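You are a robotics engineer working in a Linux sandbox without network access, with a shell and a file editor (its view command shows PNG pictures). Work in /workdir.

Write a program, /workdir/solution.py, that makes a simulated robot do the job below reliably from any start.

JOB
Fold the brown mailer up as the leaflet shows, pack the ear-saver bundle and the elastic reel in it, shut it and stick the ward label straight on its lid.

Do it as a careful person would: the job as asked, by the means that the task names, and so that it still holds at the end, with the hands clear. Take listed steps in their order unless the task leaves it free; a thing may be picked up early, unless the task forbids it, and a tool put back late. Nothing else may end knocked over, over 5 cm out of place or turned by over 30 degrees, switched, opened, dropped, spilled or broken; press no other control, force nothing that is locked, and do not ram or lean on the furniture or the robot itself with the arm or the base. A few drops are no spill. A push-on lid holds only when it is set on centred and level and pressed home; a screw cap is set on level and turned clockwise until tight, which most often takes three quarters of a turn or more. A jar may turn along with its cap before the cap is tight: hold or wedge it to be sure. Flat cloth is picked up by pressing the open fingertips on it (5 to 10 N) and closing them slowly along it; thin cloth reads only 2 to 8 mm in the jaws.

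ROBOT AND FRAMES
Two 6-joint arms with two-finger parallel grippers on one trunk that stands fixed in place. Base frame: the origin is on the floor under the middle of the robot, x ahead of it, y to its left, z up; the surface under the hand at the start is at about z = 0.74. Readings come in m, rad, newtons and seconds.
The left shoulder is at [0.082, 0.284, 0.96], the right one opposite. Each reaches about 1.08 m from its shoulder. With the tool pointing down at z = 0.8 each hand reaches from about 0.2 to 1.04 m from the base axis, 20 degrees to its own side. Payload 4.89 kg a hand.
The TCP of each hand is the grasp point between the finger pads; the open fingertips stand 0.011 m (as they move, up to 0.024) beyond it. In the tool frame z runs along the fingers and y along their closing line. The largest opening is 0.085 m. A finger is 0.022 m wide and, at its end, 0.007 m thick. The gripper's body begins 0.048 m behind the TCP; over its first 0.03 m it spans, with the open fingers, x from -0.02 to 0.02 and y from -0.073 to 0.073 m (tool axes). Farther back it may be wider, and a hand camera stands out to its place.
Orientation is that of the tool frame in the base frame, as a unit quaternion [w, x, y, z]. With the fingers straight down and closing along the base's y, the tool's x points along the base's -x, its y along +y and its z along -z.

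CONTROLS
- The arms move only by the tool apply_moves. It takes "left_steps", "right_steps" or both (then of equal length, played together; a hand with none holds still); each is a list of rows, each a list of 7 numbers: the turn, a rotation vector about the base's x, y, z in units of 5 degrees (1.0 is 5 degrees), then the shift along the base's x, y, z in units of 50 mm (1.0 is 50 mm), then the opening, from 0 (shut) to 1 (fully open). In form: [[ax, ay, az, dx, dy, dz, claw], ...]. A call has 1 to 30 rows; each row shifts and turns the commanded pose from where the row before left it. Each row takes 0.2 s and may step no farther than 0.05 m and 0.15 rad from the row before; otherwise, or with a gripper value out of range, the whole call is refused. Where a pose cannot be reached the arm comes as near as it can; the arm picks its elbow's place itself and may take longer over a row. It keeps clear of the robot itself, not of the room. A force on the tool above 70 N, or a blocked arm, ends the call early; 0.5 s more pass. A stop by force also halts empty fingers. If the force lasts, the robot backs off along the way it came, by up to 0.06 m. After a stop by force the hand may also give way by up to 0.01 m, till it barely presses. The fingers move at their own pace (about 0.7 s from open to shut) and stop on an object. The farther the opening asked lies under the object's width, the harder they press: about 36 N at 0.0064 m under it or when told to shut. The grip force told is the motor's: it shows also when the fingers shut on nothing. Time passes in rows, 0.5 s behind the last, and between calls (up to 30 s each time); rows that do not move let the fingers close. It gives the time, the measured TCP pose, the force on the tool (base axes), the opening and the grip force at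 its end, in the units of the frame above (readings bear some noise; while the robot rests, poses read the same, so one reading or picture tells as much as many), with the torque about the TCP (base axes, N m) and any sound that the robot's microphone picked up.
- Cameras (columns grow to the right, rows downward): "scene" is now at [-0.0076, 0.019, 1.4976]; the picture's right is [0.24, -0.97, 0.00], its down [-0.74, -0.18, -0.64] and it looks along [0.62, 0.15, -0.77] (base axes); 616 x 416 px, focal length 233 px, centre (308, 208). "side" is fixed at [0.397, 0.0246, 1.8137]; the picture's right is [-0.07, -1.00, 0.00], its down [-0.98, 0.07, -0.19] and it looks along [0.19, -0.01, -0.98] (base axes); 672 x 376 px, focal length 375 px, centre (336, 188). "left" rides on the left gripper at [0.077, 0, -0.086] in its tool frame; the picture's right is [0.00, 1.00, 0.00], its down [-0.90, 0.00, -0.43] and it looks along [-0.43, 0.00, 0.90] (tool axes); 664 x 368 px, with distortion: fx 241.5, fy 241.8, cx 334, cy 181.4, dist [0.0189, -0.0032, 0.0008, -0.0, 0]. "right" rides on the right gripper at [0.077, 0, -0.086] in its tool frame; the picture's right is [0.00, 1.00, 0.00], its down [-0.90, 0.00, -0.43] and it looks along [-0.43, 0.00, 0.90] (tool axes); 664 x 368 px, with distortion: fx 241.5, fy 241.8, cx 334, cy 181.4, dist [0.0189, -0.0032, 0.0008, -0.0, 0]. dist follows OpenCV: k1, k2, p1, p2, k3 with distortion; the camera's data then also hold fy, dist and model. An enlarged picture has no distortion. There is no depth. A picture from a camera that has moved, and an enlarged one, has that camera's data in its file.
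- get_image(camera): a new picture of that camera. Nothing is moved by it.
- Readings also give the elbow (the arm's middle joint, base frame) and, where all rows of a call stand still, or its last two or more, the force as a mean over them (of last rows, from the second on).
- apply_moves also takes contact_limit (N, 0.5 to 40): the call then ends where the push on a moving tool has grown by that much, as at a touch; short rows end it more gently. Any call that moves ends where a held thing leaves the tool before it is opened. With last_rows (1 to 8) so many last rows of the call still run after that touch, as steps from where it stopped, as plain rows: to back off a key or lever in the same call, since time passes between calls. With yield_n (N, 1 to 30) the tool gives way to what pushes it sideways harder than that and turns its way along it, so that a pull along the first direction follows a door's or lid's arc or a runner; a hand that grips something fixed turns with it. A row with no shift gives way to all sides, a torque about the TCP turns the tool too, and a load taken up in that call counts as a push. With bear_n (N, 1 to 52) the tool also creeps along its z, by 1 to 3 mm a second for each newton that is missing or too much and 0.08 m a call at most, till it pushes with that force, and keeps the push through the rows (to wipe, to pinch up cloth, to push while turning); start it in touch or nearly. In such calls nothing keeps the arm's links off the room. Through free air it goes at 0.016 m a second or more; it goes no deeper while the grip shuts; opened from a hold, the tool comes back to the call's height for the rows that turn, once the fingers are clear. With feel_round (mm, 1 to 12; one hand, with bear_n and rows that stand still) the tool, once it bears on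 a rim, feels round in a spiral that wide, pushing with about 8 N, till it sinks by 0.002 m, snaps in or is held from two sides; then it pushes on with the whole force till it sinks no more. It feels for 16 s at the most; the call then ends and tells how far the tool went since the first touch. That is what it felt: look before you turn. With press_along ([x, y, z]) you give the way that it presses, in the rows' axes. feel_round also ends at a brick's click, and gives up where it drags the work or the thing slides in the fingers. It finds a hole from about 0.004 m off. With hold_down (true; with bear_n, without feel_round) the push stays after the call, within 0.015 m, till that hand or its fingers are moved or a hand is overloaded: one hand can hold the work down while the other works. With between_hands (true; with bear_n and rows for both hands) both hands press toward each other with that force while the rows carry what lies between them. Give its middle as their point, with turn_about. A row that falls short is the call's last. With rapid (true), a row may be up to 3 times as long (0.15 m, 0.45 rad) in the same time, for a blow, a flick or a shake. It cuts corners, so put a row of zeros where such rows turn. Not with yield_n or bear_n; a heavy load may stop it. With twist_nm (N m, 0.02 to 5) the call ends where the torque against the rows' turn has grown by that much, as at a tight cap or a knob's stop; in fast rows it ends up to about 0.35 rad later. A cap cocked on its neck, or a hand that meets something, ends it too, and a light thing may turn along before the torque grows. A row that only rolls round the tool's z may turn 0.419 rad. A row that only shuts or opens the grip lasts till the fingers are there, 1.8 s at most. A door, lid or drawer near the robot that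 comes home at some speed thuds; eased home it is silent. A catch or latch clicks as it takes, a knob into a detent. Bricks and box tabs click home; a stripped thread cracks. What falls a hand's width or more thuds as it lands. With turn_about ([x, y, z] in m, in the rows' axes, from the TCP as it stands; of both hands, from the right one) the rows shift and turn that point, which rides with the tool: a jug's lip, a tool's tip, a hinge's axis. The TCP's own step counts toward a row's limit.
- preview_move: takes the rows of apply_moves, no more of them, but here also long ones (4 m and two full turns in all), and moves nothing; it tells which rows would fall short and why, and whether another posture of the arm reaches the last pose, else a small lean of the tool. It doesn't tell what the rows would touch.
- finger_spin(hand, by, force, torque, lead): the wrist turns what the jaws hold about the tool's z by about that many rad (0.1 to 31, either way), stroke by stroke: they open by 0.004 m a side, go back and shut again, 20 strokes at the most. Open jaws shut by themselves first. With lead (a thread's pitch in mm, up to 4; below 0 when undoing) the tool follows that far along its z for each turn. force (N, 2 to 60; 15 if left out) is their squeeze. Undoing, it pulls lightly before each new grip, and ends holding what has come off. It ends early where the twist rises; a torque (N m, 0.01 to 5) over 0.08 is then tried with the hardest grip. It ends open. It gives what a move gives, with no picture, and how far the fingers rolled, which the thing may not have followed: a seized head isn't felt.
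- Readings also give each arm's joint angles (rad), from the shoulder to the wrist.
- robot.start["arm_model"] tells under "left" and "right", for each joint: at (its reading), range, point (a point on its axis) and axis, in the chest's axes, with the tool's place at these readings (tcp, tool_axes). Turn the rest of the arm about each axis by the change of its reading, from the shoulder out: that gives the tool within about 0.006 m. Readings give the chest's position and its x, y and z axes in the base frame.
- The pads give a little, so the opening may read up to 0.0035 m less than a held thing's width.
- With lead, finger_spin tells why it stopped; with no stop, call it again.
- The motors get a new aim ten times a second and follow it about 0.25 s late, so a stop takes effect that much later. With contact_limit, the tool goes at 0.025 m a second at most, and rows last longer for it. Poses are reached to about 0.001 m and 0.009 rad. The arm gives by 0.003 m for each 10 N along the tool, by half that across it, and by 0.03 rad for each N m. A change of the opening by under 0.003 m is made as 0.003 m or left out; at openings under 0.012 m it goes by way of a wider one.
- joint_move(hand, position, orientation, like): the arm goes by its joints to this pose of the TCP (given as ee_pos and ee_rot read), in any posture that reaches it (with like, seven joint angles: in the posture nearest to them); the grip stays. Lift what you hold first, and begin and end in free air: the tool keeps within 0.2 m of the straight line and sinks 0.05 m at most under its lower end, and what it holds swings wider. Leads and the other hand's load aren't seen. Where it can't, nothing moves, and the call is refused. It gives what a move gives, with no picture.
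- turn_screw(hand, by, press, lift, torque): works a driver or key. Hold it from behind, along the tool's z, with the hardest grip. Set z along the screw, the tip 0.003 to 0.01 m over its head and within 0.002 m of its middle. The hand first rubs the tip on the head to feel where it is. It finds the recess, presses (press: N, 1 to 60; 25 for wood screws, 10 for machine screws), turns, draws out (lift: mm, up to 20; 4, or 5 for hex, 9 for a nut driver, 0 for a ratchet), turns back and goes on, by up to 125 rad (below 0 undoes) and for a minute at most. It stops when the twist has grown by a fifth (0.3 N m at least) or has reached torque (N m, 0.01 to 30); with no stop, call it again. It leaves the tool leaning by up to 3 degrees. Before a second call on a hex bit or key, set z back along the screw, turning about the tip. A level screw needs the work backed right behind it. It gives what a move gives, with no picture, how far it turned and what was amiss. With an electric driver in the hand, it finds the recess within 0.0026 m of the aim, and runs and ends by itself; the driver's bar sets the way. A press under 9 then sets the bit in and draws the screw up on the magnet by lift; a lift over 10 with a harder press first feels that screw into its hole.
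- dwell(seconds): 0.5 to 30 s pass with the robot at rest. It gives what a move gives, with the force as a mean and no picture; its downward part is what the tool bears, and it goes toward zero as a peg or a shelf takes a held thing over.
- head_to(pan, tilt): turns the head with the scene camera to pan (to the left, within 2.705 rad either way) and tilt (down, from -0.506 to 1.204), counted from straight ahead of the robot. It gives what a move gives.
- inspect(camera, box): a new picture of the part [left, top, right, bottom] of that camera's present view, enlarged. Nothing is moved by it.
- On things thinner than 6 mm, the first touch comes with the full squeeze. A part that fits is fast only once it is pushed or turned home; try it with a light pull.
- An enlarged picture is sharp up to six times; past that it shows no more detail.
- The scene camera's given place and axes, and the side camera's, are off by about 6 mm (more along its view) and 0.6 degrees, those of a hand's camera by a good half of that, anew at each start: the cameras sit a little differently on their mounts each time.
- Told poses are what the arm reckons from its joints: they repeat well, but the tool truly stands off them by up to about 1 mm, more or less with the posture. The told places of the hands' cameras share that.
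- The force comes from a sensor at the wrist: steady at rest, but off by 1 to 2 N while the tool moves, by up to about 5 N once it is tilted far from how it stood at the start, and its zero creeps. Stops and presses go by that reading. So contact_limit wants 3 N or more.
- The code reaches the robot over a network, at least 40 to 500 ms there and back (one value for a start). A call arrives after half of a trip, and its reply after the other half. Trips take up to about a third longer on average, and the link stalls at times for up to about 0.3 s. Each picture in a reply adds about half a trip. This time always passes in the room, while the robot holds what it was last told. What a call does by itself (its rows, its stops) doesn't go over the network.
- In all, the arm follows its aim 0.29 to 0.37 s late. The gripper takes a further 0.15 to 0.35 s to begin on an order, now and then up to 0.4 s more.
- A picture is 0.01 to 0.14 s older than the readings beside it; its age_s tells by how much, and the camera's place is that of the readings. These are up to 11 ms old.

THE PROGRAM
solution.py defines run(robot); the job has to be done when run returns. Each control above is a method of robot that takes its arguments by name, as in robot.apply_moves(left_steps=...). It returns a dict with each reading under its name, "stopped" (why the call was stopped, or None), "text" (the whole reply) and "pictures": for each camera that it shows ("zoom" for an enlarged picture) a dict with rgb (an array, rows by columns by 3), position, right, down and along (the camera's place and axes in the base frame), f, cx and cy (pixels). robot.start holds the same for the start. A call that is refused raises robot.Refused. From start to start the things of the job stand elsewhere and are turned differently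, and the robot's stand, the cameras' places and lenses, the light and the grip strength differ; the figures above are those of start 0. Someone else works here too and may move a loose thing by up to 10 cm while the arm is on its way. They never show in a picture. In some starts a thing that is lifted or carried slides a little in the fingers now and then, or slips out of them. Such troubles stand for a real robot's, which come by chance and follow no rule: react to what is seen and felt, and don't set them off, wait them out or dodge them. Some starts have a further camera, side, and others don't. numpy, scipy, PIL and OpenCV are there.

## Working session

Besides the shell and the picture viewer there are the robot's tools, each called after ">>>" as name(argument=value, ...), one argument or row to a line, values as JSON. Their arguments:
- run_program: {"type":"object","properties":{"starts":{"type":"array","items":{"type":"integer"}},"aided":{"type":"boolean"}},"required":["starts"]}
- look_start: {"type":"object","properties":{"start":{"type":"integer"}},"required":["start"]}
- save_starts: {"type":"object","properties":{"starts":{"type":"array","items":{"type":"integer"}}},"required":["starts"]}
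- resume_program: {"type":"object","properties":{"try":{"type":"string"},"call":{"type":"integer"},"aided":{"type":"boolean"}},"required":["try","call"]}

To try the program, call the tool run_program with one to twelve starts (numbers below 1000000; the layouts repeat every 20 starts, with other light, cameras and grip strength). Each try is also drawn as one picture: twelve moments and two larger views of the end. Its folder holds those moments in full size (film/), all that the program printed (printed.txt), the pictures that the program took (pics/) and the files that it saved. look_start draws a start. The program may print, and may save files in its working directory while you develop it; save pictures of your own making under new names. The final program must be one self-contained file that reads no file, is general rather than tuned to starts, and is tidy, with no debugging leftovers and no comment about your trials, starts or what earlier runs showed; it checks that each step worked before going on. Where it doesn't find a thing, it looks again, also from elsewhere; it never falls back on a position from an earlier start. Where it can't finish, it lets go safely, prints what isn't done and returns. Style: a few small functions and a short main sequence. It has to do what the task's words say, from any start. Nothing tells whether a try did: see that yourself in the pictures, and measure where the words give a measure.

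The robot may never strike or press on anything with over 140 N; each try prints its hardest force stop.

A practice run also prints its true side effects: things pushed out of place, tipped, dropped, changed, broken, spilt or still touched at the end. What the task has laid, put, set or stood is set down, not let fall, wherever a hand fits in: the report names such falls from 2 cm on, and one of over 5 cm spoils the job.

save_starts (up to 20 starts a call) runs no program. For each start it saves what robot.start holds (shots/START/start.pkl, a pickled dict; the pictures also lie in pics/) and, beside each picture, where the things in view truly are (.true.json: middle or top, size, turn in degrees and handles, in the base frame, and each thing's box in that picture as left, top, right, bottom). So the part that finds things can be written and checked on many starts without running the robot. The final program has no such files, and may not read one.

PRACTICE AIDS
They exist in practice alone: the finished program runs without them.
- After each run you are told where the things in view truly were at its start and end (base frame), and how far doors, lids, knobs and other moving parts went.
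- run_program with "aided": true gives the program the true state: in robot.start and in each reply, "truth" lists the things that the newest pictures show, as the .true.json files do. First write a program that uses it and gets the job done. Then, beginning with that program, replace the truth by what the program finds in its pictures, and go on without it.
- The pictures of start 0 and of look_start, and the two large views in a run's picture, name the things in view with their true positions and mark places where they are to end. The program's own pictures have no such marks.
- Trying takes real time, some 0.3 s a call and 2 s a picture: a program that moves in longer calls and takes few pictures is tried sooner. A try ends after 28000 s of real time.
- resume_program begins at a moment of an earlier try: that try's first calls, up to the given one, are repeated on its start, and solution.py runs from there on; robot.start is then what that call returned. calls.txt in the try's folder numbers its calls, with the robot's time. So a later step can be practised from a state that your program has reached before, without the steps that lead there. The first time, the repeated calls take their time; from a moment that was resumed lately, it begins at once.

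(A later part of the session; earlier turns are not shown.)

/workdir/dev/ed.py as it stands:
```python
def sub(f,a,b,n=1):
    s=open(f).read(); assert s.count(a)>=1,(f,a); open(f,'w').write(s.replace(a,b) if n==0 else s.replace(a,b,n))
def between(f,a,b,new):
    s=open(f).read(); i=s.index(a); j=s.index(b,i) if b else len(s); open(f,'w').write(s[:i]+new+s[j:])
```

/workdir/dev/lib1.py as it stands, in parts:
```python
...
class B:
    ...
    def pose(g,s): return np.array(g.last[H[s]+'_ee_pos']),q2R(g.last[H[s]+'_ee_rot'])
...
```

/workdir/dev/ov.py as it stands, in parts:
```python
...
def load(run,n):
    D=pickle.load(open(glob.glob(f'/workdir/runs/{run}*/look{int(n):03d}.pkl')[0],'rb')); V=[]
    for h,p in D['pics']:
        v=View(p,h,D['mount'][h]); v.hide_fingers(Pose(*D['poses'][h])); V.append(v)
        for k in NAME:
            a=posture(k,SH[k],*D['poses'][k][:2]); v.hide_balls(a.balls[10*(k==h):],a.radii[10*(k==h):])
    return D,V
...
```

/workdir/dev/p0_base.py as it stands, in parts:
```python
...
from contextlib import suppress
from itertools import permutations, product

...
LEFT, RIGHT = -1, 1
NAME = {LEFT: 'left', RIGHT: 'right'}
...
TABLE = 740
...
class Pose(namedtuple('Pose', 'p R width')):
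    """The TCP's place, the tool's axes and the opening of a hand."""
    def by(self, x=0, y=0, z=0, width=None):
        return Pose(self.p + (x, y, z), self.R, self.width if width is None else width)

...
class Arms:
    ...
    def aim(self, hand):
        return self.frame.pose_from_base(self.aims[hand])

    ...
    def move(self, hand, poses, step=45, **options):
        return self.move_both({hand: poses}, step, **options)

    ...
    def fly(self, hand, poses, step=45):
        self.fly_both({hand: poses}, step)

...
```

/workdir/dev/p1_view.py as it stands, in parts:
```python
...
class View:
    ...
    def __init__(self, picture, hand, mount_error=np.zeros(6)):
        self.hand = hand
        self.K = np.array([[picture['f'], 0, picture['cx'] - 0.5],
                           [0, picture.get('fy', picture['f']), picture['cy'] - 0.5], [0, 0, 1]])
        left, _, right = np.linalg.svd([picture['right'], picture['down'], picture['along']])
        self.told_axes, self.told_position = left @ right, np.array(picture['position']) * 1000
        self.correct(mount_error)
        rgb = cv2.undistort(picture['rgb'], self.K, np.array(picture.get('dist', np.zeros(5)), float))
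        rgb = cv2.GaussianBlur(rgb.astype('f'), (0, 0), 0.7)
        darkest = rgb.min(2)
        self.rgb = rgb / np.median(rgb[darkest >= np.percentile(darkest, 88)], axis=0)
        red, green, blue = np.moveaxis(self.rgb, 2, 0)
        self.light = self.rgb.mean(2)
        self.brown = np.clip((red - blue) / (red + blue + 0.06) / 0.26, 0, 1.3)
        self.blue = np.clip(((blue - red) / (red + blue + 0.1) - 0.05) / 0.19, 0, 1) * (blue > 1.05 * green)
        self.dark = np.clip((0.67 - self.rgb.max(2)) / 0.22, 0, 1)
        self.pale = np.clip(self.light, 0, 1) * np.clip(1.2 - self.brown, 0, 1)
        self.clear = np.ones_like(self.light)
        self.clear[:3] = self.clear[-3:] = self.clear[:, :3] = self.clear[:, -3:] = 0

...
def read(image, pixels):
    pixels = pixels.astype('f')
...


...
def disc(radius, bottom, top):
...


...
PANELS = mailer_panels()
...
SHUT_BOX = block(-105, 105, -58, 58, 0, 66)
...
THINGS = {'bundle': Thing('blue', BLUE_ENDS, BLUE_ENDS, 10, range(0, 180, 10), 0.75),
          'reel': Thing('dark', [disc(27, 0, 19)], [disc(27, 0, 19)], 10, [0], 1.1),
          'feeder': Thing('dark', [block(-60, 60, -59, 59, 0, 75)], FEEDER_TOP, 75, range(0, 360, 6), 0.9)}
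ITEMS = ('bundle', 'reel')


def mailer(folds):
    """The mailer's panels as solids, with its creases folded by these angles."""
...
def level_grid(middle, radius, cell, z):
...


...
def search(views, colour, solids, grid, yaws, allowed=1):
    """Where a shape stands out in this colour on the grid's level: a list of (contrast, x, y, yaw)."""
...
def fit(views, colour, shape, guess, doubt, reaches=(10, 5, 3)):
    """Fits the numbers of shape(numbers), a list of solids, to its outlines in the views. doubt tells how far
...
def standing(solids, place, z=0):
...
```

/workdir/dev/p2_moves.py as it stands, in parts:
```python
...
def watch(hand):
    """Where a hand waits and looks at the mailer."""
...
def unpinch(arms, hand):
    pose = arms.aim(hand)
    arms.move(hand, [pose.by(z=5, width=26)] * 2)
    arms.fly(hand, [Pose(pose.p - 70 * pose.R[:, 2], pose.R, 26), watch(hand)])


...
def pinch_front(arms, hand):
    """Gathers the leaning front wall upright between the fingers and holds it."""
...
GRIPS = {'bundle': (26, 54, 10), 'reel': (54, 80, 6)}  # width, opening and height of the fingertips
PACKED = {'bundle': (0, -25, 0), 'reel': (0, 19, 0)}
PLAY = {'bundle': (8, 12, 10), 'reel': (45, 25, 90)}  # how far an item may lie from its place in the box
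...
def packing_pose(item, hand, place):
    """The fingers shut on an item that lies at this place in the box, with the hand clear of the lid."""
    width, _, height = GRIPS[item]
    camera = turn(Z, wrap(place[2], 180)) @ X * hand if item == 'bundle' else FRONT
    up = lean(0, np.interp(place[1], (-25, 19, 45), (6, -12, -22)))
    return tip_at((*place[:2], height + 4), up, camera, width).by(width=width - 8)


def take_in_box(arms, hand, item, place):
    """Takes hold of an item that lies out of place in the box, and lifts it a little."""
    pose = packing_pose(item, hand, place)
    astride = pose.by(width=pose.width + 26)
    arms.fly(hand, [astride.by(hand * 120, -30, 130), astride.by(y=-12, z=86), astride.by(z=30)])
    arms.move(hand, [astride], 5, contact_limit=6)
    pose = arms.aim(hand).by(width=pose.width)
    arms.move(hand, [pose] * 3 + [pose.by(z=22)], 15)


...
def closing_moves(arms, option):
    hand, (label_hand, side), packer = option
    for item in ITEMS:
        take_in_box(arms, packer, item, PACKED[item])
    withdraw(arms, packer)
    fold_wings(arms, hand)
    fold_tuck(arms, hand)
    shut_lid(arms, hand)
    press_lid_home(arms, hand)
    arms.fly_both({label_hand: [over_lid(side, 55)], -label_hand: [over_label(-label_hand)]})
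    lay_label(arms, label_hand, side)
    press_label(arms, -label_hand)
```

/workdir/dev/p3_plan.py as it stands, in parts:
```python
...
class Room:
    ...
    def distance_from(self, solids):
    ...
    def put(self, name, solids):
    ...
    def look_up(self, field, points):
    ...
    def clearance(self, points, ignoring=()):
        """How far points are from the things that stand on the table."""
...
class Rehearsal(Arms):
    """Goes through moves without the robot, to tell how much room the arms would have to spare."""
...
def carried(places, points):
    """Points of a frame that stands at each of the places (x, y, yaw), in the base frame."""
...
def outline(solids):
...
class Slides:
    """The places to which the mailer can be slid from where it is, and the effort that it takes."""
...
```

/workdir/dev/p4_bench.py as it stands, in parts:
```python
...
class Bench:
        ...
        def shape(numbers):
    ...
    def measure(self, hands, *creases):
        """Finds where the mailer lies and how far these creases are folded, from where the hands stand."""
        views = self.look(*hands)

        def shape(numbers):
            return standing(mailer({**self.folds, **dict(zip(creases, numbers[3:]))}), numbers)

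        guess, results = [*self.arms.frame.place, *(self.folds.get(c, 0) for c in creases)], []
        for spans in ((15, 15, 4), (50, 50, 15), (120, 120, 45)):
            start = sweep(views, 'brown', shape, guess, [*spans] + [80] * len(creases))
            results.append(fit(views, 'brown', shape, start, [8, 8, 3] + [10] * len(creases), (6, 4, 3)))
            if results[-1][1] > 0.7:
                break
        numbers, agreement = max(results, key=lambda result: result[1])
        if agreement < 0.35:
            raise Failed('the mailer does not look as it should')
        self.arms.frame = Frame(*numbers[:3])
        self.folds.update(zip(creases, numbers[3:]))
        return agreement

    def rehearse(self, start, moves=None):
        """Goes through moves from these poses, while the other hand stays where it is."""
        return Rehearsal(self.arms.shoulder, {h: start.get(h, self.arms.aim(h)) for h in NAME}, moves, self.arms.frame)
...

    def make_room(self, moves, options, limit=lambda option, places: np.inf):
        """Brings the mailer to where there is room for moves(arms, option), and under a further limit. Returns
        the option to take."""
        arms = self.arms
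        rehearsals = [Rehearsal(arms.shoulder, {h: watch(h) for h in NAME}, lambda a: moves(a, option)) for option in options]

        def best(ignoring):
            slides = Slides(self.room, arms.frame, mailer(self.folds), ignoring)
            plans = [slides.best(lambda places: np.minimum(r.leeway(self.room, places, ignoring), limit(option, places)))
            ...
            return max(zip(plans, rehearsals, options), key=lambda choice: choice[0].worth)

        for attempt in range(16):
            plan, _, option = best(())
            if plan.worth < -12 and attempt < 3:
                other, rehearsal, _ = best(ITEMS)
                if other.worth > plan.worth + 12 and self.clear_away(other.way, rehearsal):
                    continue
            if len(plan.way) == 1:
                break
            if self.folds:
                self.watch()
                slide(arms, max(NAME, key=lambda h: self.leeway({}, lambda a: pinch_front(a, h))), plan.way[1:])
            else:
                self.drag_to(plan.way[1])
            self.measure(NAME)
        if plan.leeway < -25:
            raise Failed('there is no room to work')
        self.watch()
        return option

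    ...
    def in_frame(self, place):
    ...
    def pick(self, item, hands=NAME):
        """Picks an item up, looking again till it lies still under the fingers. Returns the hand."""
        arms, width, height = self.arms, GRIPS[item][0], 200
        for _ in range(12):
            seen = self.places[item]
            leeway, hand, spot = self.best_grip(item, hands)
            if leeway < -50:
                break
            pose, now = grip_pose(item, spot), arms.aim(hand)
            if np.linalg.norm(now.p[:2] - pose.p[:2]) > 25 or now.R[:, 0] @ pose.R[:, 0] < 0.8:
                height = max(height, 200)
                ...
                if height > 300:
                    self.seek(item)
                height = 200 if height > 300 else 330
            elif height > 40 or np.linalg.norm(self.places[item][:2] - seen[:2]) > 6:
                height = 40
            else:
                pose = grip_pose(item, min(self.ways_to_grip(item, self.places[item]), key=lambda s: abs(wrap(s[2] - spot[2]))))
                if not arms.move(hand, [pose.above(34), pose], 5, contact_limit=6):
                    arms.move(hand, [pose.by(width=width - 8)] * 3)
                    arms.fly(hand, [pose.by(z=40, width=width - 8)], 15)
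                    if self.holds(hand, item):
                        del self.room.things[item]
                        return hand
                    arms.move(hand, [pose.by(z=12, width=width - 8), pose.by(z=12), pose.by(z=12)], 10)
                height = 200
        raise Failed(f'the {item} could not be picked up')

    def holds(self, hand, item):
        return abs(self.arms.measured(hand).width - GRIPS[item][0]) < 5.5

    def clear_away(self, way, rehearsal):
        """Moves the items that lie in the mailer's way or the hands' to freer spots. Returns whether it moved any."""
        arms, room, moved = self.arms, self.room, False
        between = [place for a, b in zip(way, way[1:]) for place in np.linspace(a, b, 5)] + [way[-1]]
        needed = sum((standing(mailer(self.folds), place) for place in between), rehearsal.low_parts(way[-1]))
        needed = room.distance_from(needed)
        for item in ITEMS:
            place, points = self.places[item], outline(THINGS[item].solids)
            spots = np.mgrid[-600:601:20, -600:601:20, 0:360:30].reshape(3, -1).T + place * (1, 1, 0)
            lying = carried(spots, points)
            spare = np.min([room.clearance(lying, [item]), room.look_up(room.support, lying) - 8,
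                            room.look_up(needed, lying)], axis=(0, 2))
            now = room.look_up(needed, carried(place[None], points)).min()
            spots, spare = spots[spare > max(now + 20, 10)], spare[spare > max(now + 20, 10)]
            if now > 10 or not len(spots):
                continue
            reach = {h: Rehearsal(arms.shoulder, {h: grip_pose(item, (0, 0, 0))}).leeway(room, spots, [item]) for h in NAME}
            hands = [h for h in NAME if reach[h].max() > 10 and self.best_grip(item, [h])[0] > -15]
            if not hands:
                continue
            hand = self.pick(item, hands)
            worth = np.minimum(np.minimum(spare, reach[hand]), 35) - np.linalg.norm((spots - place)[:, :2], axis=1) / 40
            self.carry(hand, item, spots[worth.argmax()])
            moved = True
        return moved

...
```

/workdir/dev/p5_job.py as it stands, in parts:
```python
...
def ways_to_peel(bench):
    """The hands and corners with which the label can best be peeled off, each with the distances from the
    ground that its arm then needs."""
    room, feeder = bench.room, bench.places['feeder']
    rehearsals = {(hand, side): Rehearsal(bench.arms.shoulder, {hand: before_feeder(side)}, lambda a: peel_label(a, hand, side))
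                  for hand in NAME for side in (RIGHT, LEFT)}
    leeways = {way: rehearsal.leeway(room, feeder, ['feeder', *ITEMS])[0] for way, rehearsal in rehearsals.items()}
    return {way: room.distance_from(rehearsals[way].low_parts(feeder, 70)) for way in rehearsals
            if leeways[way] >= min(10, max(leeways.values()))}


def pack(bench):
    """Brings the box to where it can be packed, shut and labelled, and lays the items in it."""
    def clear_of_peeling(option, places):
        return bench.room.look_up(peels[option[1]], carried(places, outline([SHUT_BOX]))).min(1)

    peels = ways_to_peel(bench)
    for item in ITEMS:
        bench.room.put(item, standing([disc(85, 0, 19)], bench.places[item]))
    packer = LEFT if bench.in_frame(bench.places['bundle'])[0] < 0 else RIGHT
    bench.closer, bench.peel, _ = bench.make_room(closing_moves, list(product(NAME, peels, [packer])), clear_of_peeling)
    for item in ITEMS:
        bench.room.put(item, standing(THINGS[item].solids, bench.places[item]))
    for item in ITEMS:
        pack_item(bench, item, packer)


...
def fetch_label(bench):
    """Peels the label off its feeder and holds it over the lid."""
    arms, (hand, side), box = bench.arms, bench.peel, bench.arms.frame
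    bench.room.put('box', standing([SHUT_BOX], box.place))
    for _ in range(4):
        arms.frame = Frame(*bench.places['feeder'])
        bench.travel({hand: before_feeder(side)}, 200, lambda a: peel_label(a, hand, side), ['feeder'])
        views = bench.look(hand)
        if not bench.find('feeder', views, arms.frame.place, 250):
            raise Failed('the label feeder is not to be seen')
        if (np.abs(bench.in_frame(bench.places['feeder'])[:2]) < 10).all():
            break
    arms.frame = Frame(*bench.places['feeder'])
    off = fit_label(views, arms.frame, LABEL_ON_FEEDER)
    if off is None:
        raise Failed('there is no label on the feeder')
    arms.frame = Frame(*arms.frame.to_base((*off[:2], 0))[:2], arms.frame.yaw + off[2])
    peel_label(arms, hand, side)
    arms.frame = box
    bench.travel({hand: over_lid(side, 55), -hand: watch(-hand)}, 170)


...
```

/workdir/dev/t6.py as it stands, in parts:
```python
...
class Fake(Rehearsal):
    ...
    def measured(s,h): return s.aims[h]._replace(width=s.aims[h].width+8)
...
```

View /tmp/a.png

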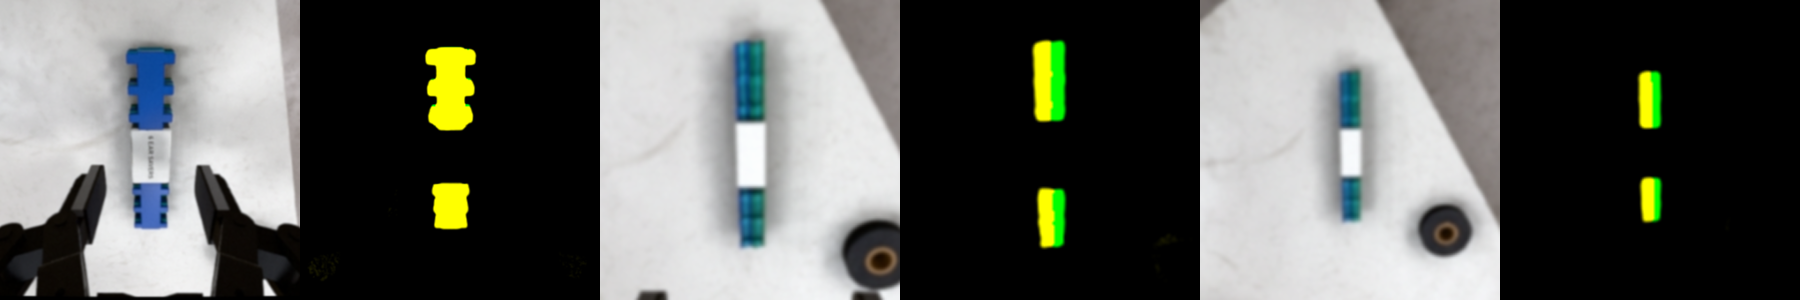

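```bash
cd /workdir/dev; sed -i 's/(blue > 1.05 \* green)/(blue > 0.8 * green)/' p1_view.py; cat > t14.py <<'E'
exec(open('off.py').read())
for n in (158,160,180,182,190,192):
    D,V=load('057_start230',n); c=np.array(D['truth']['ear-saver bundle']['centre'])*1e3; t=THINGS['bundle']; g=level_grid(c,200,3,TABLE+10)
    for cc,*guess in search(V,t.colour,t.marks,g,t.yaws):
        pl,ag=fit(V,t.colour,lambda n:standing(t.solids,n),guess,(12,12,25),(10,8,6,4,3)); print(n,'%.2f %.2f'%(cc,ag),(pl[:2]-c[:2]).round(1).tolist())
E
python t14.py; timeout 550 python t11.py ../runs/057_start* | cut -d' ' -f1-4
```

```text
158 0.71 0.53 [0.3, -0.2]
158 0.45 0.29 [-80.4, -39.3]
158 0.42 0.27 [89.2, 41.1]
160 0.71 0.39 [1.3, 0.5]
160 0.52 0.23 [-77.9, -44.2]
160 0.49 0.28 [96.8, 45.6]
180 0.57 0.45 [2.4, -4.2]
180 0.37 0.33 [-85.9, -23.2]
182 0.57 0.43 [1.9, -4.1]
190 0.57 0.44 [2.3, -4.4]
190 0.37 0.30 [-86.2, -23.1]
192 0.56 0.39 [1.3, -4.3]
220 blank4>2 b 1.31(0.76)/0.71@92
224 blank3>1 b 1.09(0.72)/0.61@92
226 blank2>5 b 1.11(0.61)/0.00@0
229 blank7>5 b 1.38(0.74)/0.78@89
230 blank2>1 b 1.19(0.73)/0.69@92
232 blank3>4 b 1.25(0.74)/0.67@91
233 blank5>3 b 1.27(0.66)/0.75@89
235 blank10>4 b 1.12(0.72)/0.66@96
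236 blank0>4 b 1.46(0.78)/0.77@89
237 blank8>3 b 1.22(0.72)/0.67@90
238 blank2>4 b 1.35(0.69)/0.71@91
239 blank3>1 b 1.40(0.78)/0.81@93
```

```bash
cd /workdir/dev; python - <<'E'
from ed import *
f='p2_moves.py'
sub(f,"PACKED = {","SQUEEZE = 13\nPACKED = {")
sub(f,".by(width=width - 8)\n",".by(width=width - SQUEEZE)\n")
sub(f,"pose.by(width=pose.width + 26)","pose.by(width=pose.width + SQUEEZE + 18)")
sub(f,"""    pose = arms.aim(hand)
    arms.move(hand, [pose.by(width=pose.width + 18)] * 2)
    arms.fly(hand, [Pose(pose.p - 95 * pose.R[:, 2], pose.R, pose.width + 18)])""","""    pose = arms.aim(hand).by(width=pose.width + SQUEEZE + 10)
    arms.move(hand, [pose] * 2)
    arms.fly(hand, [pose.by(*-95 * pose.R[:, 2])])""")
f='p4_bench.py'
sub(f,"""                    arms.move(hand, [pose.by(width=width - 8)] * 3)
                    arms.fly(hand, [pose.by(z=40, width=width - 8)], 15)""","""                    arms.move(hand, [pose.by(width=tight)] * 3)
                    arms.fly(hand, [pose.by(z=40, width=tight)], 15)""")
sub(f,"pose.by(z=12, width=width - 8)","pose.by(z=12, width=tight)")
sub(f,"arms, width, height = self.arms, GRIPS[item][0], 200","arms, tight, height = self.arms, GRIPS[item][0] - SQUEEZE, 200")
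sub(f,"return abs(self.arms.measured(hand).width - GRIPS[item][0]) < 5.5","return 1.5 - SQUEEZE < self.arms.measured(hand).width - GRIPS[item][0] < 5.5")
sub(f,"""        self.folds.update(zip(creases, numbers[3:]))
""","""        self.folds.update(zip(creases, numbers[3:]))
        if self.folds:
            self.room.put('box', standing([SHUT_BOX], numbers))
            self.room.put('lid', [solid for name, solid in zip(PANELS, shape(numbers)) if name in LID])
""")
between(f,"    def make_room(","            if len(plan.way) == 1:",'''    def make_room(self, moves, options, limit=lambda option, places: np.inf, margin=0):
        """Brings the mailer to where there is room for moves(arms, option), under a further limit and this margin
        from the items' middles. Returns the option to take."""
        def leeway(rehearsal, option, ignoring, places):
            points = carried(places, rim)[..., :2]
            return np.min([rehearsal.leeway(self.room, places, ignoring), limit(option, places) + 0 * places[:, 0]]
                          + [np.linalg.norm(points - self.places[item][:2], axis=-1).min(1) - margin
                             for item in ITEMS if item not in ignoring], axis=0)

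        def best(ignoring):
            slides = Slides(self.room, arms.frame, mailer(self.folds), ignoring)
            plans = [slides.best(partial(leeway, r, option, ignoring)) for r, option in zip(rehearsals, options)]
            return max(zip(plans, rehearsals, options), key=lambda choice: choice[0].worth)

        arms, rim = self.arms, outline(mailer(self.folds))
        rehearsals = [Rehearsal(arms.shoulder, {h: watch(h) for h in NAME}, lambda a: moves(a, option)) for option in options]
        for attempt in range(16):
            plan, _, option = best(MAILER)
            if plan.worth < -12 and attempt < 3:
                other, rehearsal, _ = best(MAILER + ITEMS)
                if other.worth > plan.worth + 12 and self.clear_away(other.way, rehearsal, margin):
                    continue
''')
sub(f,"self.leeway({}, lambda a: pinch_front(a, h)))","self.leeway({}, lambda a: pinch_front(a, h), MAILER))")
sub(f,"def clear_away(self, way, rehearsal):","def clear_away(self, way, rehearsal, margin):")
between(f,"        needed = room.distance_from(needed)\n","            spots, spare = spots[",'''        needed, beside = room.distance_from(needed), room.distance_from(standing(mailer(self.folds), way[-1])) - margin
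        for item in ITEMS:
            place, points = self.places[item], outline(THINGS[item].solids)
            spots = np.mgrid[-600:601:20, -600:601:20, 0:360:30].reshape(3, -1).T + place * (1, 1, 0)
            lying = carried(spots, points)
            spare = np.min([room.clearance(lying, [item]), room.look_up(room.support, lying) - 8,
                            np.minimum(room.look_up(needed, lying), room.look_up(beside, spots[:, None]))], axis=(0, 2))
            now = min(room.look_up(needed, carried(place[None], points)).min(), room.look_up(beside, place))
''')
sub('p0_base.py',"from itertools","from functools import partial\nfrom itertools")
sub('p1_view.py',"ITEMS = ('bundle', 'reel')\n","ITEMS, MAILER = ('bundle', 'reel'), ('box', 'lid')\nLID = ('lid', 'tuck', ('wing', LEFT), ('wing', RIGHT))\n")
f='p5_job.py'
sub(f,"['feeder', *ITEMS])[0]","['feeder', *ITEMS, *MAILER])[0]")
between(f,"    for item in ITEMS:\n        bench.room.put(item, standing([disc(85","    for item in ITEMS:\n        pack_item","""    packer = LEFT if bench.in_frame(bench.places['bundle'])[0] < 0 else RIGHT
    bench.closer, bench.peel, _ = bench.make_room(closing_moves, list(product(NAME, peels, [packer])), clear_of_peeling, 85)
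""")
sub(f,"    bench.room.put('box', standing([SHUT_BOX], box.place))\n","")
E
sed -n 40,70p t6.py | cut -c1-260
```

```text
        out.append(VV(b.arms.frame.place)+str(o).replace(' ','')+' '+','.join(t+'%.0f'%s.min() for t,s in zip(TERMS,sp) if s.size and s.min()<15)+' |')
        shapes.append((standing(mailer(b.folds),b.arms.frame.place)+sum((standing(THINGS[i].solids,b.places[i]) for i in ITEMS),[]),c))
    try:
        rep(wall_moves,b.make_room(wall_moves,(1,-1)),(0,0,255)); b.folds={'front':70,'back':85}
        if os.environ.get('W'): raise Failed('')
        rep(side_moves,b.make_room(side_moves,(-1,1)),(255,0,255)); b.folds={'front':90,'back':90,**{(n,s):90 for n in('front ear','back ear','outer wall','wall top','inner wall') for s in NAME}}
        pe=ways_to_peel(b)
        for item in ITEMS: b.room.put(item, standing([disc(85, 0, 19)], b.places[item]))
        lim=lambda o,pl:b.room.look_up(pe[o[1]],carried(pl,outline([SHUT_BOX]))).min(1)
        o=b.make_room(closing_moves,list(product(NAME,pe,[-1])),lim); rep(closing_moves,o,(0,0,0)); out.append('peel%.0f'%lim(o,b.arms.frame.place[None])[0])
    except Failed as e: out.append(str(e))
    print(*out,'t%.0f'%(time.time()-t0),flush=True); np.save(f'/tmp/plan{d}.npy',draw(b.room,V,shapes))
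```

```bash
cd /workdir/dev; python - <<'E'
from ed import *
f='p4_bench.py'
between(f,"            points = carried(places, rim)","        def best(ignoring)","""            points = carried(places, rim)[..., :2]
            gaps = [np.linalg.norm(points - self.places[item][:2], axis=-1).min(1) - margin for item in set(ITEMS) - set(ignoring)]
            return reduce(np.minimum, [rehearsal.leeway(self.room, places, ignoring), limit(option, places), *gaps])

""")
sub('p0_base.py',"import partial","import partial, reduce")
sub('t6.py',"        for item in ITEMS: b.room.put(item, standing([disc(85, 0, 19)], b.places[item]))\n","")
sub('t6.py',"pe,[-1])),lim)","pe,[-1])),lim,85)")
E
./mkd
timeout 500 python t6.py 053_start72 2>&1 | tail -3 | cut -c1-900
```

```text
053_start72 (422,-430,-103) N+Lfar-2 N+ (444,-284,-111)-1 Lfar7,Lroom3 | (520,-223,-88)-1  | (502,-50,-103)(-1,(1,-1),-1)  | peel386 t101
```

>>> run_program(
  starts=[220,224,226,230,232,233,235,236,237,72,64,42],
  aided=true,
)

```text
start 220: the program ran to its end; ended at 468 s after 217 calls; force stops 0; side effects: none; picture: runs/064_start220/film.png
truly, at the start (base frame, m): brown mailer middle [0.655, 0.12, 0.741], turned 78.0 degrees; ear-saver bundle middle [0.432, 0.421, 0.749], turned 24.0 degrees; brown mailer inside top [0.652, 0.12, 0.743], turned 78.0 degrees; elastic reel middle [0.528, 0.384, 0.749], turned -62.0 degrees; ward label middle [0.84, -0.185, 0.815], turned -45.0 degrees; brown mailer right lid wing middle [0.509, 0.269, 0.741], turned to 0.0 degrees (shut 90.0, open 0.0); brown mailer right back ear middle [0.597, 0.26, 0.741], turned to 0.0 degrees (shut 90.0, open 0.0); brown mailer left inner wall middle [0.612, -0.08, 0.741], turned to 0.0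 degrees (shut 90.0, open 0.0); brown mailer left wall top middle [0.619, -0.046, 0.741], turned to 0.0 degrees (shut 90.0, open 0.0); brown mailer left back ear middle [0.544, 0.016, 0.741], turned to 0.0 degrees (shut 90.0, open 0.0); brown mailer left outer wall middle [0.627, -0.012, 0.741], turned to -0.0 degrees (shut 90.0, open 0.0); brown mailer right inner wall middle [0.699, 0.319, 0.741], turned to 0.0 degrees (shut 90.0, open 0.0); brown mailer right wall top middle [0.692, 0.285, 0.741], turned to 0.0 degrees (shut 90.0, open 0.0); brown mailer left lid wing middle [0.46, 0.044, 0.741], turned to 0.0 degrees (shut 90.0, open 0.0); brown mailer right outer wall middle [0.684, 0.251, 0.741], turned to -0.0 degrees (shut 90.0, open 0.0); brown mailer left front ear middle [0.714, -0.021, 0.741], turned to -0.0 degrees (shut 90.0, open 0.0)
truly, at the end (base frame, m): brown mailer middle [0.567, -0.007, 0.741], turned -81.0 degrees; ear-saver bundle middle [0.496, 0.43, 0.749], turned 25.0 degrees; brown mailer inside top [0.57, -0.006, 0.743], turned -81.0 degrees; elastic reel middle [0.529, 0.383, 0.749], turned -62.0 degrees; ward label middle [0.84, -0.185, 0.815], turned -45.0 degrees; brown mailer right lid wing middle [0.641, -0.112, 0.86], turned to 0.1 degrees (shut 90.0, open 0.0); brown mailer tuck flap middle [0.625, 0.003, 0.942], turned to 0.0 degrees (shut 90.0, open 0.0); brown mailer right wall top middle [0.582, -0.106, 0.804], turned to 94.3 degrees (shut 90.0, open 0.0); brown mailer right outer wall middle [0.582, -0.109, 0.773], turned to 89.6 degrees (shut 90.0, open 0.0); brown mailer right inner wall middle [0.581, -0.102, 0.773], turned to 85.0 degrees (shut 90.0, open 0.0); brown mailer lid middle [0.624, 0.002, 0.859], turned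 to 0.1 degrees (shut 90.0, open 0.0); brown mailer front wall middle [0.511, -0.015, 0.773], turned to 89.7 degrees (shut 90.0, open 0.0); brown mailer back wall middle [0.623, 0.002, 0.773], turned to 89.2 degrees (shut 90.0, open 0.0); small stock carton middle [0.7, 0.615, 0.785], turned -45.0 degrees; brown mailer left lid wing middle [0.606, 0.116, 0.86], turned to 0.5 degrees (shut 90.0, open 0.0); brown mailer left wall top middle [0.551, 0.093, 0.804], turned to 92.7 degrees (shut 90.0, open 0.0)
truly, parts that move: brown mailer right lid wing turns from 90 (shut) to 0 (open) degrees: 0 at the start, 0 to 0.1 on the way, 0.1 at the end; brown mailer right back ear turns from 90 (shut) to 0 (open) degrees: 0 at the start, -63.5 to 157.4 on the way, 89.5 at the end; brown mailer left inner wall turns from 90 (shut) to 0 (open) degrees: 0 at the start, 0 to 109.6 on the way, 86.6 at the end; brown mailer left wall top turns from 90 (shut) to 0 (open) degrees: 0 at the start, 0 to 98 on the way, 92.7 at the end; brown mailer left back ear turns from 90 (shut) to 0 (open) degrees: 0 at the start, -64 to 151.9 on the way, 89.5 at the end; brown mailer left outer wall turns from 90 (shut) to 0 (open) degrees: -0 at the start, -0 to 90.4 on the way, 89.6 at the end; brown mailer right inner wall turns from 90 (shut) to 0 (open) degrees: 0 at the start, 0 to 100.3 on the way, 85 at the end; brown mailer right wall top turns from 90 (shut) to 0 (open) degrees: 0 at the start, -0.9 to 99.4 on the way, 94.3 at the end

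start 224: the program ran to its end; ended at 618 s after 278 calls; force stops 0; side effects: none; picture: runs/064_start224/film.png
truly, at the start (base frame, m): brown mailer middle [0.655, 0.111, 0.741], turned -67.0 degrees; ear-saver bundle middle [0.416, 0.267, 0.749], turned -156.0 degrees; brown mailer inside top [0.659, 0.113, 0.743], turned -67.0 degrees; elastic reel middle [0.516, 0.423, 0.749], turned -49.0 degrees; ward label middle [0.894, -0.134, 0.815], turned -76.0 degrees; brown mailer right inner wall middle [0.733, -0.077, 0.741], turned to 0.0 degrees (shut 90.0, open 0.0); brown mailer right front ear middle [0.623, -0.038, 0.741], turned to -0.0 degrees (shut 90.0, open 0.0); brown mailer right wall top middle [0.72, -0.046, 0.741], turned to 0.0 degrees (shut 90.0, open 0.0); brown mailer right outer wall middle [0.707, -0.014, 0.741], turned to -0.0 degrees (shut 90.0, open 0.0); brown mailer right back ear middle [0.783, 0.029, 0.741], turned to 0.0 degrees (shut 90.0, open 0.0); leaflet middle [0.937, 0.394, 0.873], turned -45.0 degrees; brown mailer front wall middle [0.574, 0.077, 0.741], turned to 0.0 degrees (shut 90.0, open 0.0); brown mailer left back ear middle [0.687, 0.26, 0.741], turned to 0.0 degrees (shut 90.0, open 0.0); brown mailer left lid wing middle [0.772, 0.285, 0.741], turned to 0.0 degrees (shut 90.0, open 0.0); brown mailer left inner wall middle [0.577, 0.3, 0.741], turned to 0.0 degrees (shut 90.0, open 0.0); brown mailer left wall top middle [0.59, 0.268, 0.741], turned to 0.0 degrees (shut 90.0, open 0.0)
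truly, at the end (base frame, m): ward label middle [0.663, -0.003, 0.804], turned -77.0 degrees; brown mailer left wall top middle [0.638, 0.114, 0.804], turned to 91.3 degrees (shut 90.0, open 0.0); brown mailer right wall top middle [0.685, -0.081, 0.804], turned to 93.3 degrees (shut 90.0, open 0.0); brown mailer left outer wall middle [0.637, 0.117, 0.773], turned to 89.6 degrees (shut 90.0, open 0.0); brown mailer right outer wall middle [0.686, -0.084, 0.773], turned to 89.6 degrees (shut 90.0, open 0.0); brown mailer left lid wing middle [0.642, 0.101, 0.78], turned to 103.2 degrees (shut 90.0, open 0.0); brown mailer left inner wall middle [0.639, 0.11, 0.773], turned to 88.1 degrees (shut 90.0, open 0.0); brown mailer right lid wing middle [0.683, -0.067, 0.78], turned to 103.2 degrees (shut 90.0, open 0.0); brown mailer right inner wall middle [0.685, -0.077, 0.773], turned to 86.0 degrees (shut 90.0, open 0.0); brown mailer lid middle [0.662, 0.017, 0.802], turned to 91.5 degrees (shut 90.0, open 0.0); brown mailer front wall middle [0.606, 0.003, 0.773], turned to 89.4 degrees (shut 90.0, open 0.0); brown mailer back wall middle [0.716, 0.03, 0.773], turned to 90.9 degrees (shut 90.0, open 0.0); label feeder middle [0.94, -0.121, 0.777], turned -76.0 degrees
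truly, parts that move: brown mailer right inner wall turns from 90 (shut) to 0 (open) degrees: 0 at the start, 0 to 105.8 on the way, 86 at the end; brown mailer right front ear turns from 90 (shut) to 0 (open) degrees: -0 at the start, -0.1 to 163.7 on the way, 89.5 at the end; brown mailer right wall top turns from 90 (shut) to 0 (open) degrees: 0 at the start, 0 to 99.1 on the way, 93.3 at the end; brown mailer right outer wall turns from 90 (shut) to 0 (open) degrees: -0 at the start, -0 to 90.4 on the way, 89.6 at the end; brown mailer right back ear turns from 90 (shut) to 0 (open) degrees: 0 at the start, -63 to 153.4 on the way, 89.5 at the end; brown mailer front wall turns from 90 (shut) to 0 (open) degrees: 0 at the start, 0 to 131.8 on the way, 89.4 at the end; brown mailer left back ear turns from 90 (shut) to 0 (open) degrees: 0 at the start, -62.5 to 150.9 on the way, 89.5 at the end; brown mailer left lid wing turns from 90 (shut) to 0 (open) degrees: 0 at the start, 0 to 172 on the way, 103.2 at the end

start 226: the program ran to its end; ended at 594 s after 255 calls; force stops 0; side effects: none; picture: runs/064_start226/film.png
truly, at the start (base frame, m): brown mailer middle [0.487, -0.344, 0.741], turned -83.0 degrees; ear-saver bundle middle [0.702, -0.015, 0.749], turned -1.0 degrees; brown mailer inside top [0.491, -0.343, 0.743], turned -83.0 degrees; elastic reel middle [0.577, -0.093, 0.749], turned 73.0 degrees; ward label middle [0.564, -0.657, 0.815], turned -111.0 degrees; brown mailer right front ear middle [0.416, -0.478, 0.741], turned to -0.0 degrees (shut 90.0, open 0.0); brown mailer right outer wall middle [0.503, -0.478, 0.741], turned to -0.0 degrees (shut 90.0, open 0.0); brown mailer right wall top middle [0.508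, -0.512, 0.741], turned to 0.0 degrees (shut 90.0, open 0.0); brown mailer left inner wall middle [0.463, -0.141, 0.741], turned to 0.0 degrees (shut 90.0, open 0.0); brown mailer right inner wall middle [0.512, -0.546, 0.741], turned to 0.0 degrees (shut 90.0, open 0.0); brown mailer front wall middle [0.4, -0.354, 0.741], turned to 0.0 degrees (shut 90.0, open 0.0); brown mailer left wall top middle [0.467, -0.175, 0.741], turned to 0.0 degrees (shut 90.0, open 0.0); brown mailer right back ear middle [0.588, -0.457, 0.741], turned to 0.0 degrees (shut 90.0, open 0.0); brown mailer left outer wall middle [0.471, -0.21, 0.741], turned to -0.0 degrees (shut 90.0, open 0.0); brown mailer left back ear middle [0.558, -0.209, 0.741], turned to 0.0 degrees (shut 90.0, open 0.0); brown mailer back wall middle [0.575, -0.333, 0.741], turned to -0.0 degrees (shut 90.0, open 0.0)
truly, at the end (base frame, m): brown mailer middle [0.409, -0.038, 0.741], turned -100.0 degrees; ward label middle [0.564, -0.657, 0.815], turned -111.0 degrees; label feeder middle [0.609, -0.674, 0.777], turned -111.0 degrees; brown mailer left wall top middle [0.426, 0.061, 0.804], turned to 91.2 degrees (shut 90.0, open 0.0); brown mailer left outer wall middle [0.427, 0.064, 0.773], turned to 89.6 degrees (shut 90.0, open 0.0); brown mailer left lid wing middle [0.425, 0.047, 0.78], turned to 103.3 degrees (shut 90.0, open 0.0); brown mailer left inner wall middle [0.426, 0.057, 0.773], turned to 88.2 degrees (shut 90.0, open 0.0); brown mailer lid middle [0.409, -0.038, 0.802], turned to 91.3 degrees (shut 90.0, open 0.0); brown mailer front wall middle [0.353, -0.028, 0.773], turned to 89.3 degrees (shut 90.0, open 0.0); brown mailer back wall middle [0.464, -0.047, 0.773], turned to 91.1 degrees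 (shut 90.0, open 0.0); brown mailer right wall top middle [0.392, -0.136, 0.804], turned to 93.0 degrees (shut 90.0, open 0.0); brown mailer right inner wall middle [0.392, -0.133, 0.773], turned to 86.4 degrees (shut 90.0, open 0.0); brown mailer right outer wall middle [0.391, -0.14, 0.773], turned to 89.6 degrees (shut 90.0, open 0.0)
truly, parts that move: brown mailer right front ear turns from 90 (shut) to 0 (open) degrees: -0 at the start, -0.2 to 158.9 on the way, 89.5 at the end; brown mailer right outer wall turns from 90 (shut) to 0 (open) degrees: -0 at the start, -0 to 90.4 on the way, 89.6 at the end; brown mailer right wall top turns from 90 (shut) to 0 (open) degrees: 0 at the start, 0 to 95.2 on the way, 93 at the end; brown mailer left inner wall turns from 90 (shut) to 0 (open) degrees: 0 at the start, 0 to 101.7 on the way, 88.2 at the end; brown mailer right inner wall turns from 90 (shut) to 0 (open) degrees: 0 at the start, 0 to 99.9 on the way, 86.4 at the end; brown mailer front wall turns from 90 (shut) to 0 (open) degrees: 0 at the start, 0 to 132.6 on the way, 89.3 at the end; brown mailer left wall top turns from 90 (shut) to 0 (open) degrees: 0 at the start, -1 to 98.5 on the way, 91.2 at the end; brown mailer right back ear turns from 90 (shut) to 0 (open) degrees: 0 at the start, -63 to 151.8 on the way, 89.8 at the end
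The right hand could not be lifted clear.

start 230: the program ran to its end; ended at 543 s after 259 calls; force stops 0; side effects: none; picture: runs/064_start230/film.png
truly, at the start (base frame, m): brown mailer middle [0.573, -0.02, 0.741], turned -17.0 degrees; ear-saver bundle middle [0.369, 0.138, 0.749], turned 25.0 degrees; brown mailer inside top [0.574, -0.017, 0.743], turned -17.0 degrees; elastic reel middle [0.434, 0.276, 0.749], turned 69.0 degrees; ward label middle [0.901, -0.295, 0.815], turned -30.0 degrees; brown mailer left lid wing middle [0.514, 0.181, 0.741], turned to 0.0 degrees (shut 90.0, open 0.0); brown mailer front wall middle [0.547, -0.104, 0.741], turned to 0.0 degrees (shut 90.0, open 0.0); brown mailer right front ear middle [0.667, -0.14, 0.741], turned to -0.0 degrees (shut 90.0, open 0.0); brown mailer left back ear middle [0.479, 0.099, 0.741], turned to 0.0 degrees (shut 90.0, open 0.0); brown mailer tuck flap middle [0.649, 0.226, 0.741], turned to -0.0 degrees (shut 90.0, open 0.0); brown mailer lid middle [0.624, 0.146, 0.741], turned to -0.0 degrees (shut 90.0, open 0.0); brown mailer back wall middle [0.599, 0.064, 0.741], turned to -0.0 degrees (shut 90.0, open 0.0); brown mailer left front ear middle [0.428, -0.067, 0.741], turned to -0.0 degrees (shut 90.0, open 0.0); brown mailer right outer wall middle [0.702, -0.06, 0.741], turned to -0.0 degrees (shut 90.0, open 0.0); brown mailer left outer wall middle [0.444, 0.019, 0.741], turned to -0.0 degrees (shut 90.0, open 0.0); brown mailer left wall top middle [0.411, 0.029, 0.741], turned to 0.0 degrees (shut 90.0, open 0.0)
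truly, at the end (base frame, m): ward label middle [0.604, -0.142, 0.804], turned -76.0 degrees; brown mailer left wall top middle [0.577, -0.025, 0.804], turned to 91.8 degrees (shut 90.0, open 0.0); brown mailer right wall top middle [0.625, -0.22, 0.804], turned to 93.5 degrees (shut 90.0, open 0.0); brown mailer left outer wall middle [0.577, -0.022, 0.773], turned to 89.6 degrees (shut 90.0, open 0.0); brown mailer right outer wall middle [0.626, -0.223, 0.773], turned to 89.6 degrees (shut 90.0, open 0.0); brown mailer left lid wing middle [0.582, -0.038, 0.78], turned to 103.2 degrees (shut 90.0, open 0.0); brown mailer left inner wall middle [0.578, -0.029, 0.773], turned to 87.6 degrees (shut 90.0, open 0.0); brown mailer right lid wing middle [0.623, -0.207, 0.78], turned to 103.2 degrees (shut 90.0, open 0.0); brown mailer right inner wall middle [0.624, -0.216, 0.773], turned to 85.9 degrees (shut 90.0, open 0.0); brown mailer lid middle [0.602, -0.123, 0.802], turned to 91.5 degrees (shut 90.0, open 0.0); brown mailer front wall middle [0.546, -0.136, 0.773], turned to 89.4 degrees (shut 90.0, open 0.0); brown mailer back wall middle [0.656, -0.109, 0.773], turned to 90.9 degrees (shut 90.0, open 0.0); label feeder middle [0.926, -0.254, 0.777], turned -29.0 degrees
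truly, parts that move: brown mailer left lid wing turns from 90 (shut) to 0 (open) degrees: 0 at the start, 0 to 172 on the way, 103.2 at the end; brown mailer front wall turns from 90 (shut) to 0 (open) degrees: 0 at the start, 0 to 134.4 on the way, 89.4 at the end; brown mailer right front ear turns from 90 (shut) to 0 (open) degrees: -0 at the start, -0.3 to 164.5 on the way, 89.5 at the end; brown mailer left back ear turns from 90 (shut) to 0 (open) degrees: 0 at the start, -59.4 to 151.9 on the way, 89.5 at the end; brown mailer tuck flap turns from 90 (shut) to 0 (open) degrees: -0 at the start, -0 to 112.8 on the way, 88.1 at the end; brown mailer lid turns from 90 (shut) to 0 (open) degrees: -0 at the start, -1.4 to 91.5 on the way, 91.5 at the end; brown mailer back wall turns from 90 (shut) to 0 (open) degrees: -0 at the start, -0 to 156.3 on the way, 90.9 at the end; brown mailer left front ear turns from 90 (shut) to 0 (open) degrees: -0 at the start, -0.4 to 160.4 on the way, 89.5 at the end

start 232: the program ran to its end; ended at 806 s after 329 calls; force stops 0; side effects: none; picture: runs/064_start232/film.png
truly, at the start (base frame, m): brown mailer middle [0.424, -0.432, 0.741], turned -103.0 degrees; ear-saver bundle middle [0.333, -0.112, 0.749], turned 51.0 degrees; brown mailer inside top [0.428, -0.433, 0.743], turned -103.0 degrees; elastic reel middle [0.635, -0.163, 0.749], turned -76.0 degrees; ward label middle [0.466, -0.745, 0.815], turned -76.0 degrees; brown mailer right outer wall middle [0.393, -0.564, 0.741], turned to -0.0 degrees (shut 90.0, open 0.0); brown mailer right wall top middle [0.386, -0.598, 0.741], turned to 0.0 degrees (shut 90.0, open 0.0); brown mailer right back ear middle [0.48, -0.573,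 0.741], turned to 0.0 degrees (shut 90.0, open 0.0); brown mailer right inner wall middle [0.378, -0.631, 0.741], turned to 0.0 degrees (shut 90.0, open 0.0); brown mailer right front ear middle [0.311, -0.534, 0.741], turned to -0.0 degrees (shut 90.0, open 0.0); brown mailer back wall middle [0.51, -0.452, 0.741], turned to -0.0 degrees (shut 90.0, open 0.0); brown mailer front wall middle [0.338, -0.412, 0.741], turned to 0.0 degrees (shut 90.0, open 0.0); label feeder middle [0.512, -0.734, 0.777], turned -76.0 degrees; brown mailer right lid wing middle [0.568, -0.584, 0.741], turned to 0.0 degrees (shut 90.0, open 0.0); brown mailer left inner wall middle [0.47, -0.233, 0.741], turned to 0.0 degrees (shut 90.0, open 0.0); brown mailer lid middle [0.594, -0.472, 0.741], turned to -0.0 degrees (shut 90.0, open 0.0)
truly, at the end (base frame, m): ward label middle [0.509, -0.04, 0.804], turned -107.0 degrees; brown mailer left wall top middle [0.547, 0.071, 0.804], turned to 91.6 degrees (shut 90.0, open 0.0); brown mailer right wall top middle [0.488, -0.12, 0.804], turned to 93.6 degrees (shut 90.0, open 0.0); brown mailer left outer wall middle [0.548, 0.074, 0.773], turned to 89.6 degrees (shut 90.0, open 0.0); brown mailer right outer wall middle [0.488, -0.124, 0.773], turned to 89.6 degrees (shut 90.0, open 0.0); brown mailer left lid wing middle [0.545, 0.058, 0.78], turned to 103.2 degrees (shut 90.0, open 0.0); brown mailer left inner wall middle [0.546, 0.067, 0.773], turned to 87.8 degrees (shut 90.0, open 0.0); brown mailer right lid wing middle [0.494, -0.108, 0.78], turned to 103.2 degrees (shut 90.0, open 0.0); brown mailer right inner wall middle [0.49, -0.117, 0.773], turned to 85.8 degrees (shut 90.0, open 0.0); brown mailer lid middle [0.518,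 -0.025, 0.802], turned to 91.5 degrees (shut 90.0, open 0.0); brown mailer front wall middle [0.464, -0.008, 0.773], turned to 89.4 degrees (shut 90.0, open 0.0); brown mailer back wall middle [0.571, -0.041, 0.773], turned to 90.9 degrees (shut 90.0, open 0.0)
truly, parts that move: brown mailer right outer wall turns from 90 (shut) to 0 (open) degrees: -0 at the start, -0 to 90.5 on the way, 89.6 at the end; brown mailer right wall top turns from 90 (shut) to 0 (open) degrees: 0 at the start, 0 to 98.7 on the way, 93.6 at the end; brown mailer right back ear turns from 90 (shut) to 0 (open) degrees: 0 at the start, -63.2 to 155.9 on the way, 89.5 at the end; brown mailer right inner wall turns from 90 (shut) to 0 (open) degrees: 0 at the start, 0 to 96.3 on the way, 85.8 at the end; brown mailer right front ear turns from 90 (shut) to 0 (open) degrees: -0 at the start, -2.3 to 158.8 on the way, 89.5 at the end; brown mailer back wall turns from 90 (shut) to 0 (open) degrees: -0 at the start, -0.1 to 157.7 on the way, 90.9 at the end; brown mailer front wall turns from 90 (shut) to 0 (open) degrees: 0 at the start, 0 to 136.1 on the way, 89.4 at the end; brown mailer right lid wing turns from 90 (shut) to 0 (open) degrees: 0 at the start, 0 to 172 on the way, 103.2 at the end

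start 233: the program ran to its end; ended at 307 s after 126 calls; force stops 1, the hardest at 70 N; side effects: sp savers on the floor; picture: runs/064_start233/film.png
truly, at the start (base frame, m): brown mailer middle [0.359, -0.42, 0.741], turned -101.0 degrees; ear-saver bundle middle [0.278, -0.131, 0.749], turned 75.0 degrees; brown mailer inside top [0.363, -0.421, 0.743], turned -101.0 degrees; elastic reel middle [0.436, -0.109, 0.749], turned -175.0 degrees; ward label middle [0.363, -0.816, 0.815], turned -101.0 degrees; brown mailer back wall middle [0.445, -0.436, 0.741], turned to -0.0 degrees (shut 90.0, open 0.0); brown mailer lid middle [0.53, -0.452, 0.741], turned to -0.0 degrees (shut 90.0, open 0.0); brown mailer right back ear middle [0.421, -0.559, 0.741], turned to 0.0 degrees (shut 90.0, open 0.0); brown mailer right lid wing middle [0.509, -0.566, 0.741], turned to 0.0 degrees (shut 90.0, open 0.0); brown mailer right outer wall middle [0.334, -0.553, 0.741], turned to -0.0 degrees (shut 90.0, open 0.0); brown mailer tuck flap middle [0.612, -0.468, 0.741], turned to -0.0 degrees (shut 90.0, open 0.0); brown mailer left back ear middle [0.467, -0.313, 0.741], turned to 0.0 degrees (shut 90.0, open 0.0); brown mailer right wall top middle [0.327, -0.587, 0.741], turned to 0.0 degrees (shut 90.0, open 0.0); brown mailer left lid wing middle [0.552, -0.339, 0.741], turned to 0.0 degrees (shut 90.0, open 0.0); brown mailer front wall middle [0.273, -0.404, 0.741], turned to 0.0 degrees (shut 90.0, open 0.0); brown mailer right inner wall middle [0.321, -0.62, 0.741], turned to 0.0 degrees (shut 90.0, open 0.0)
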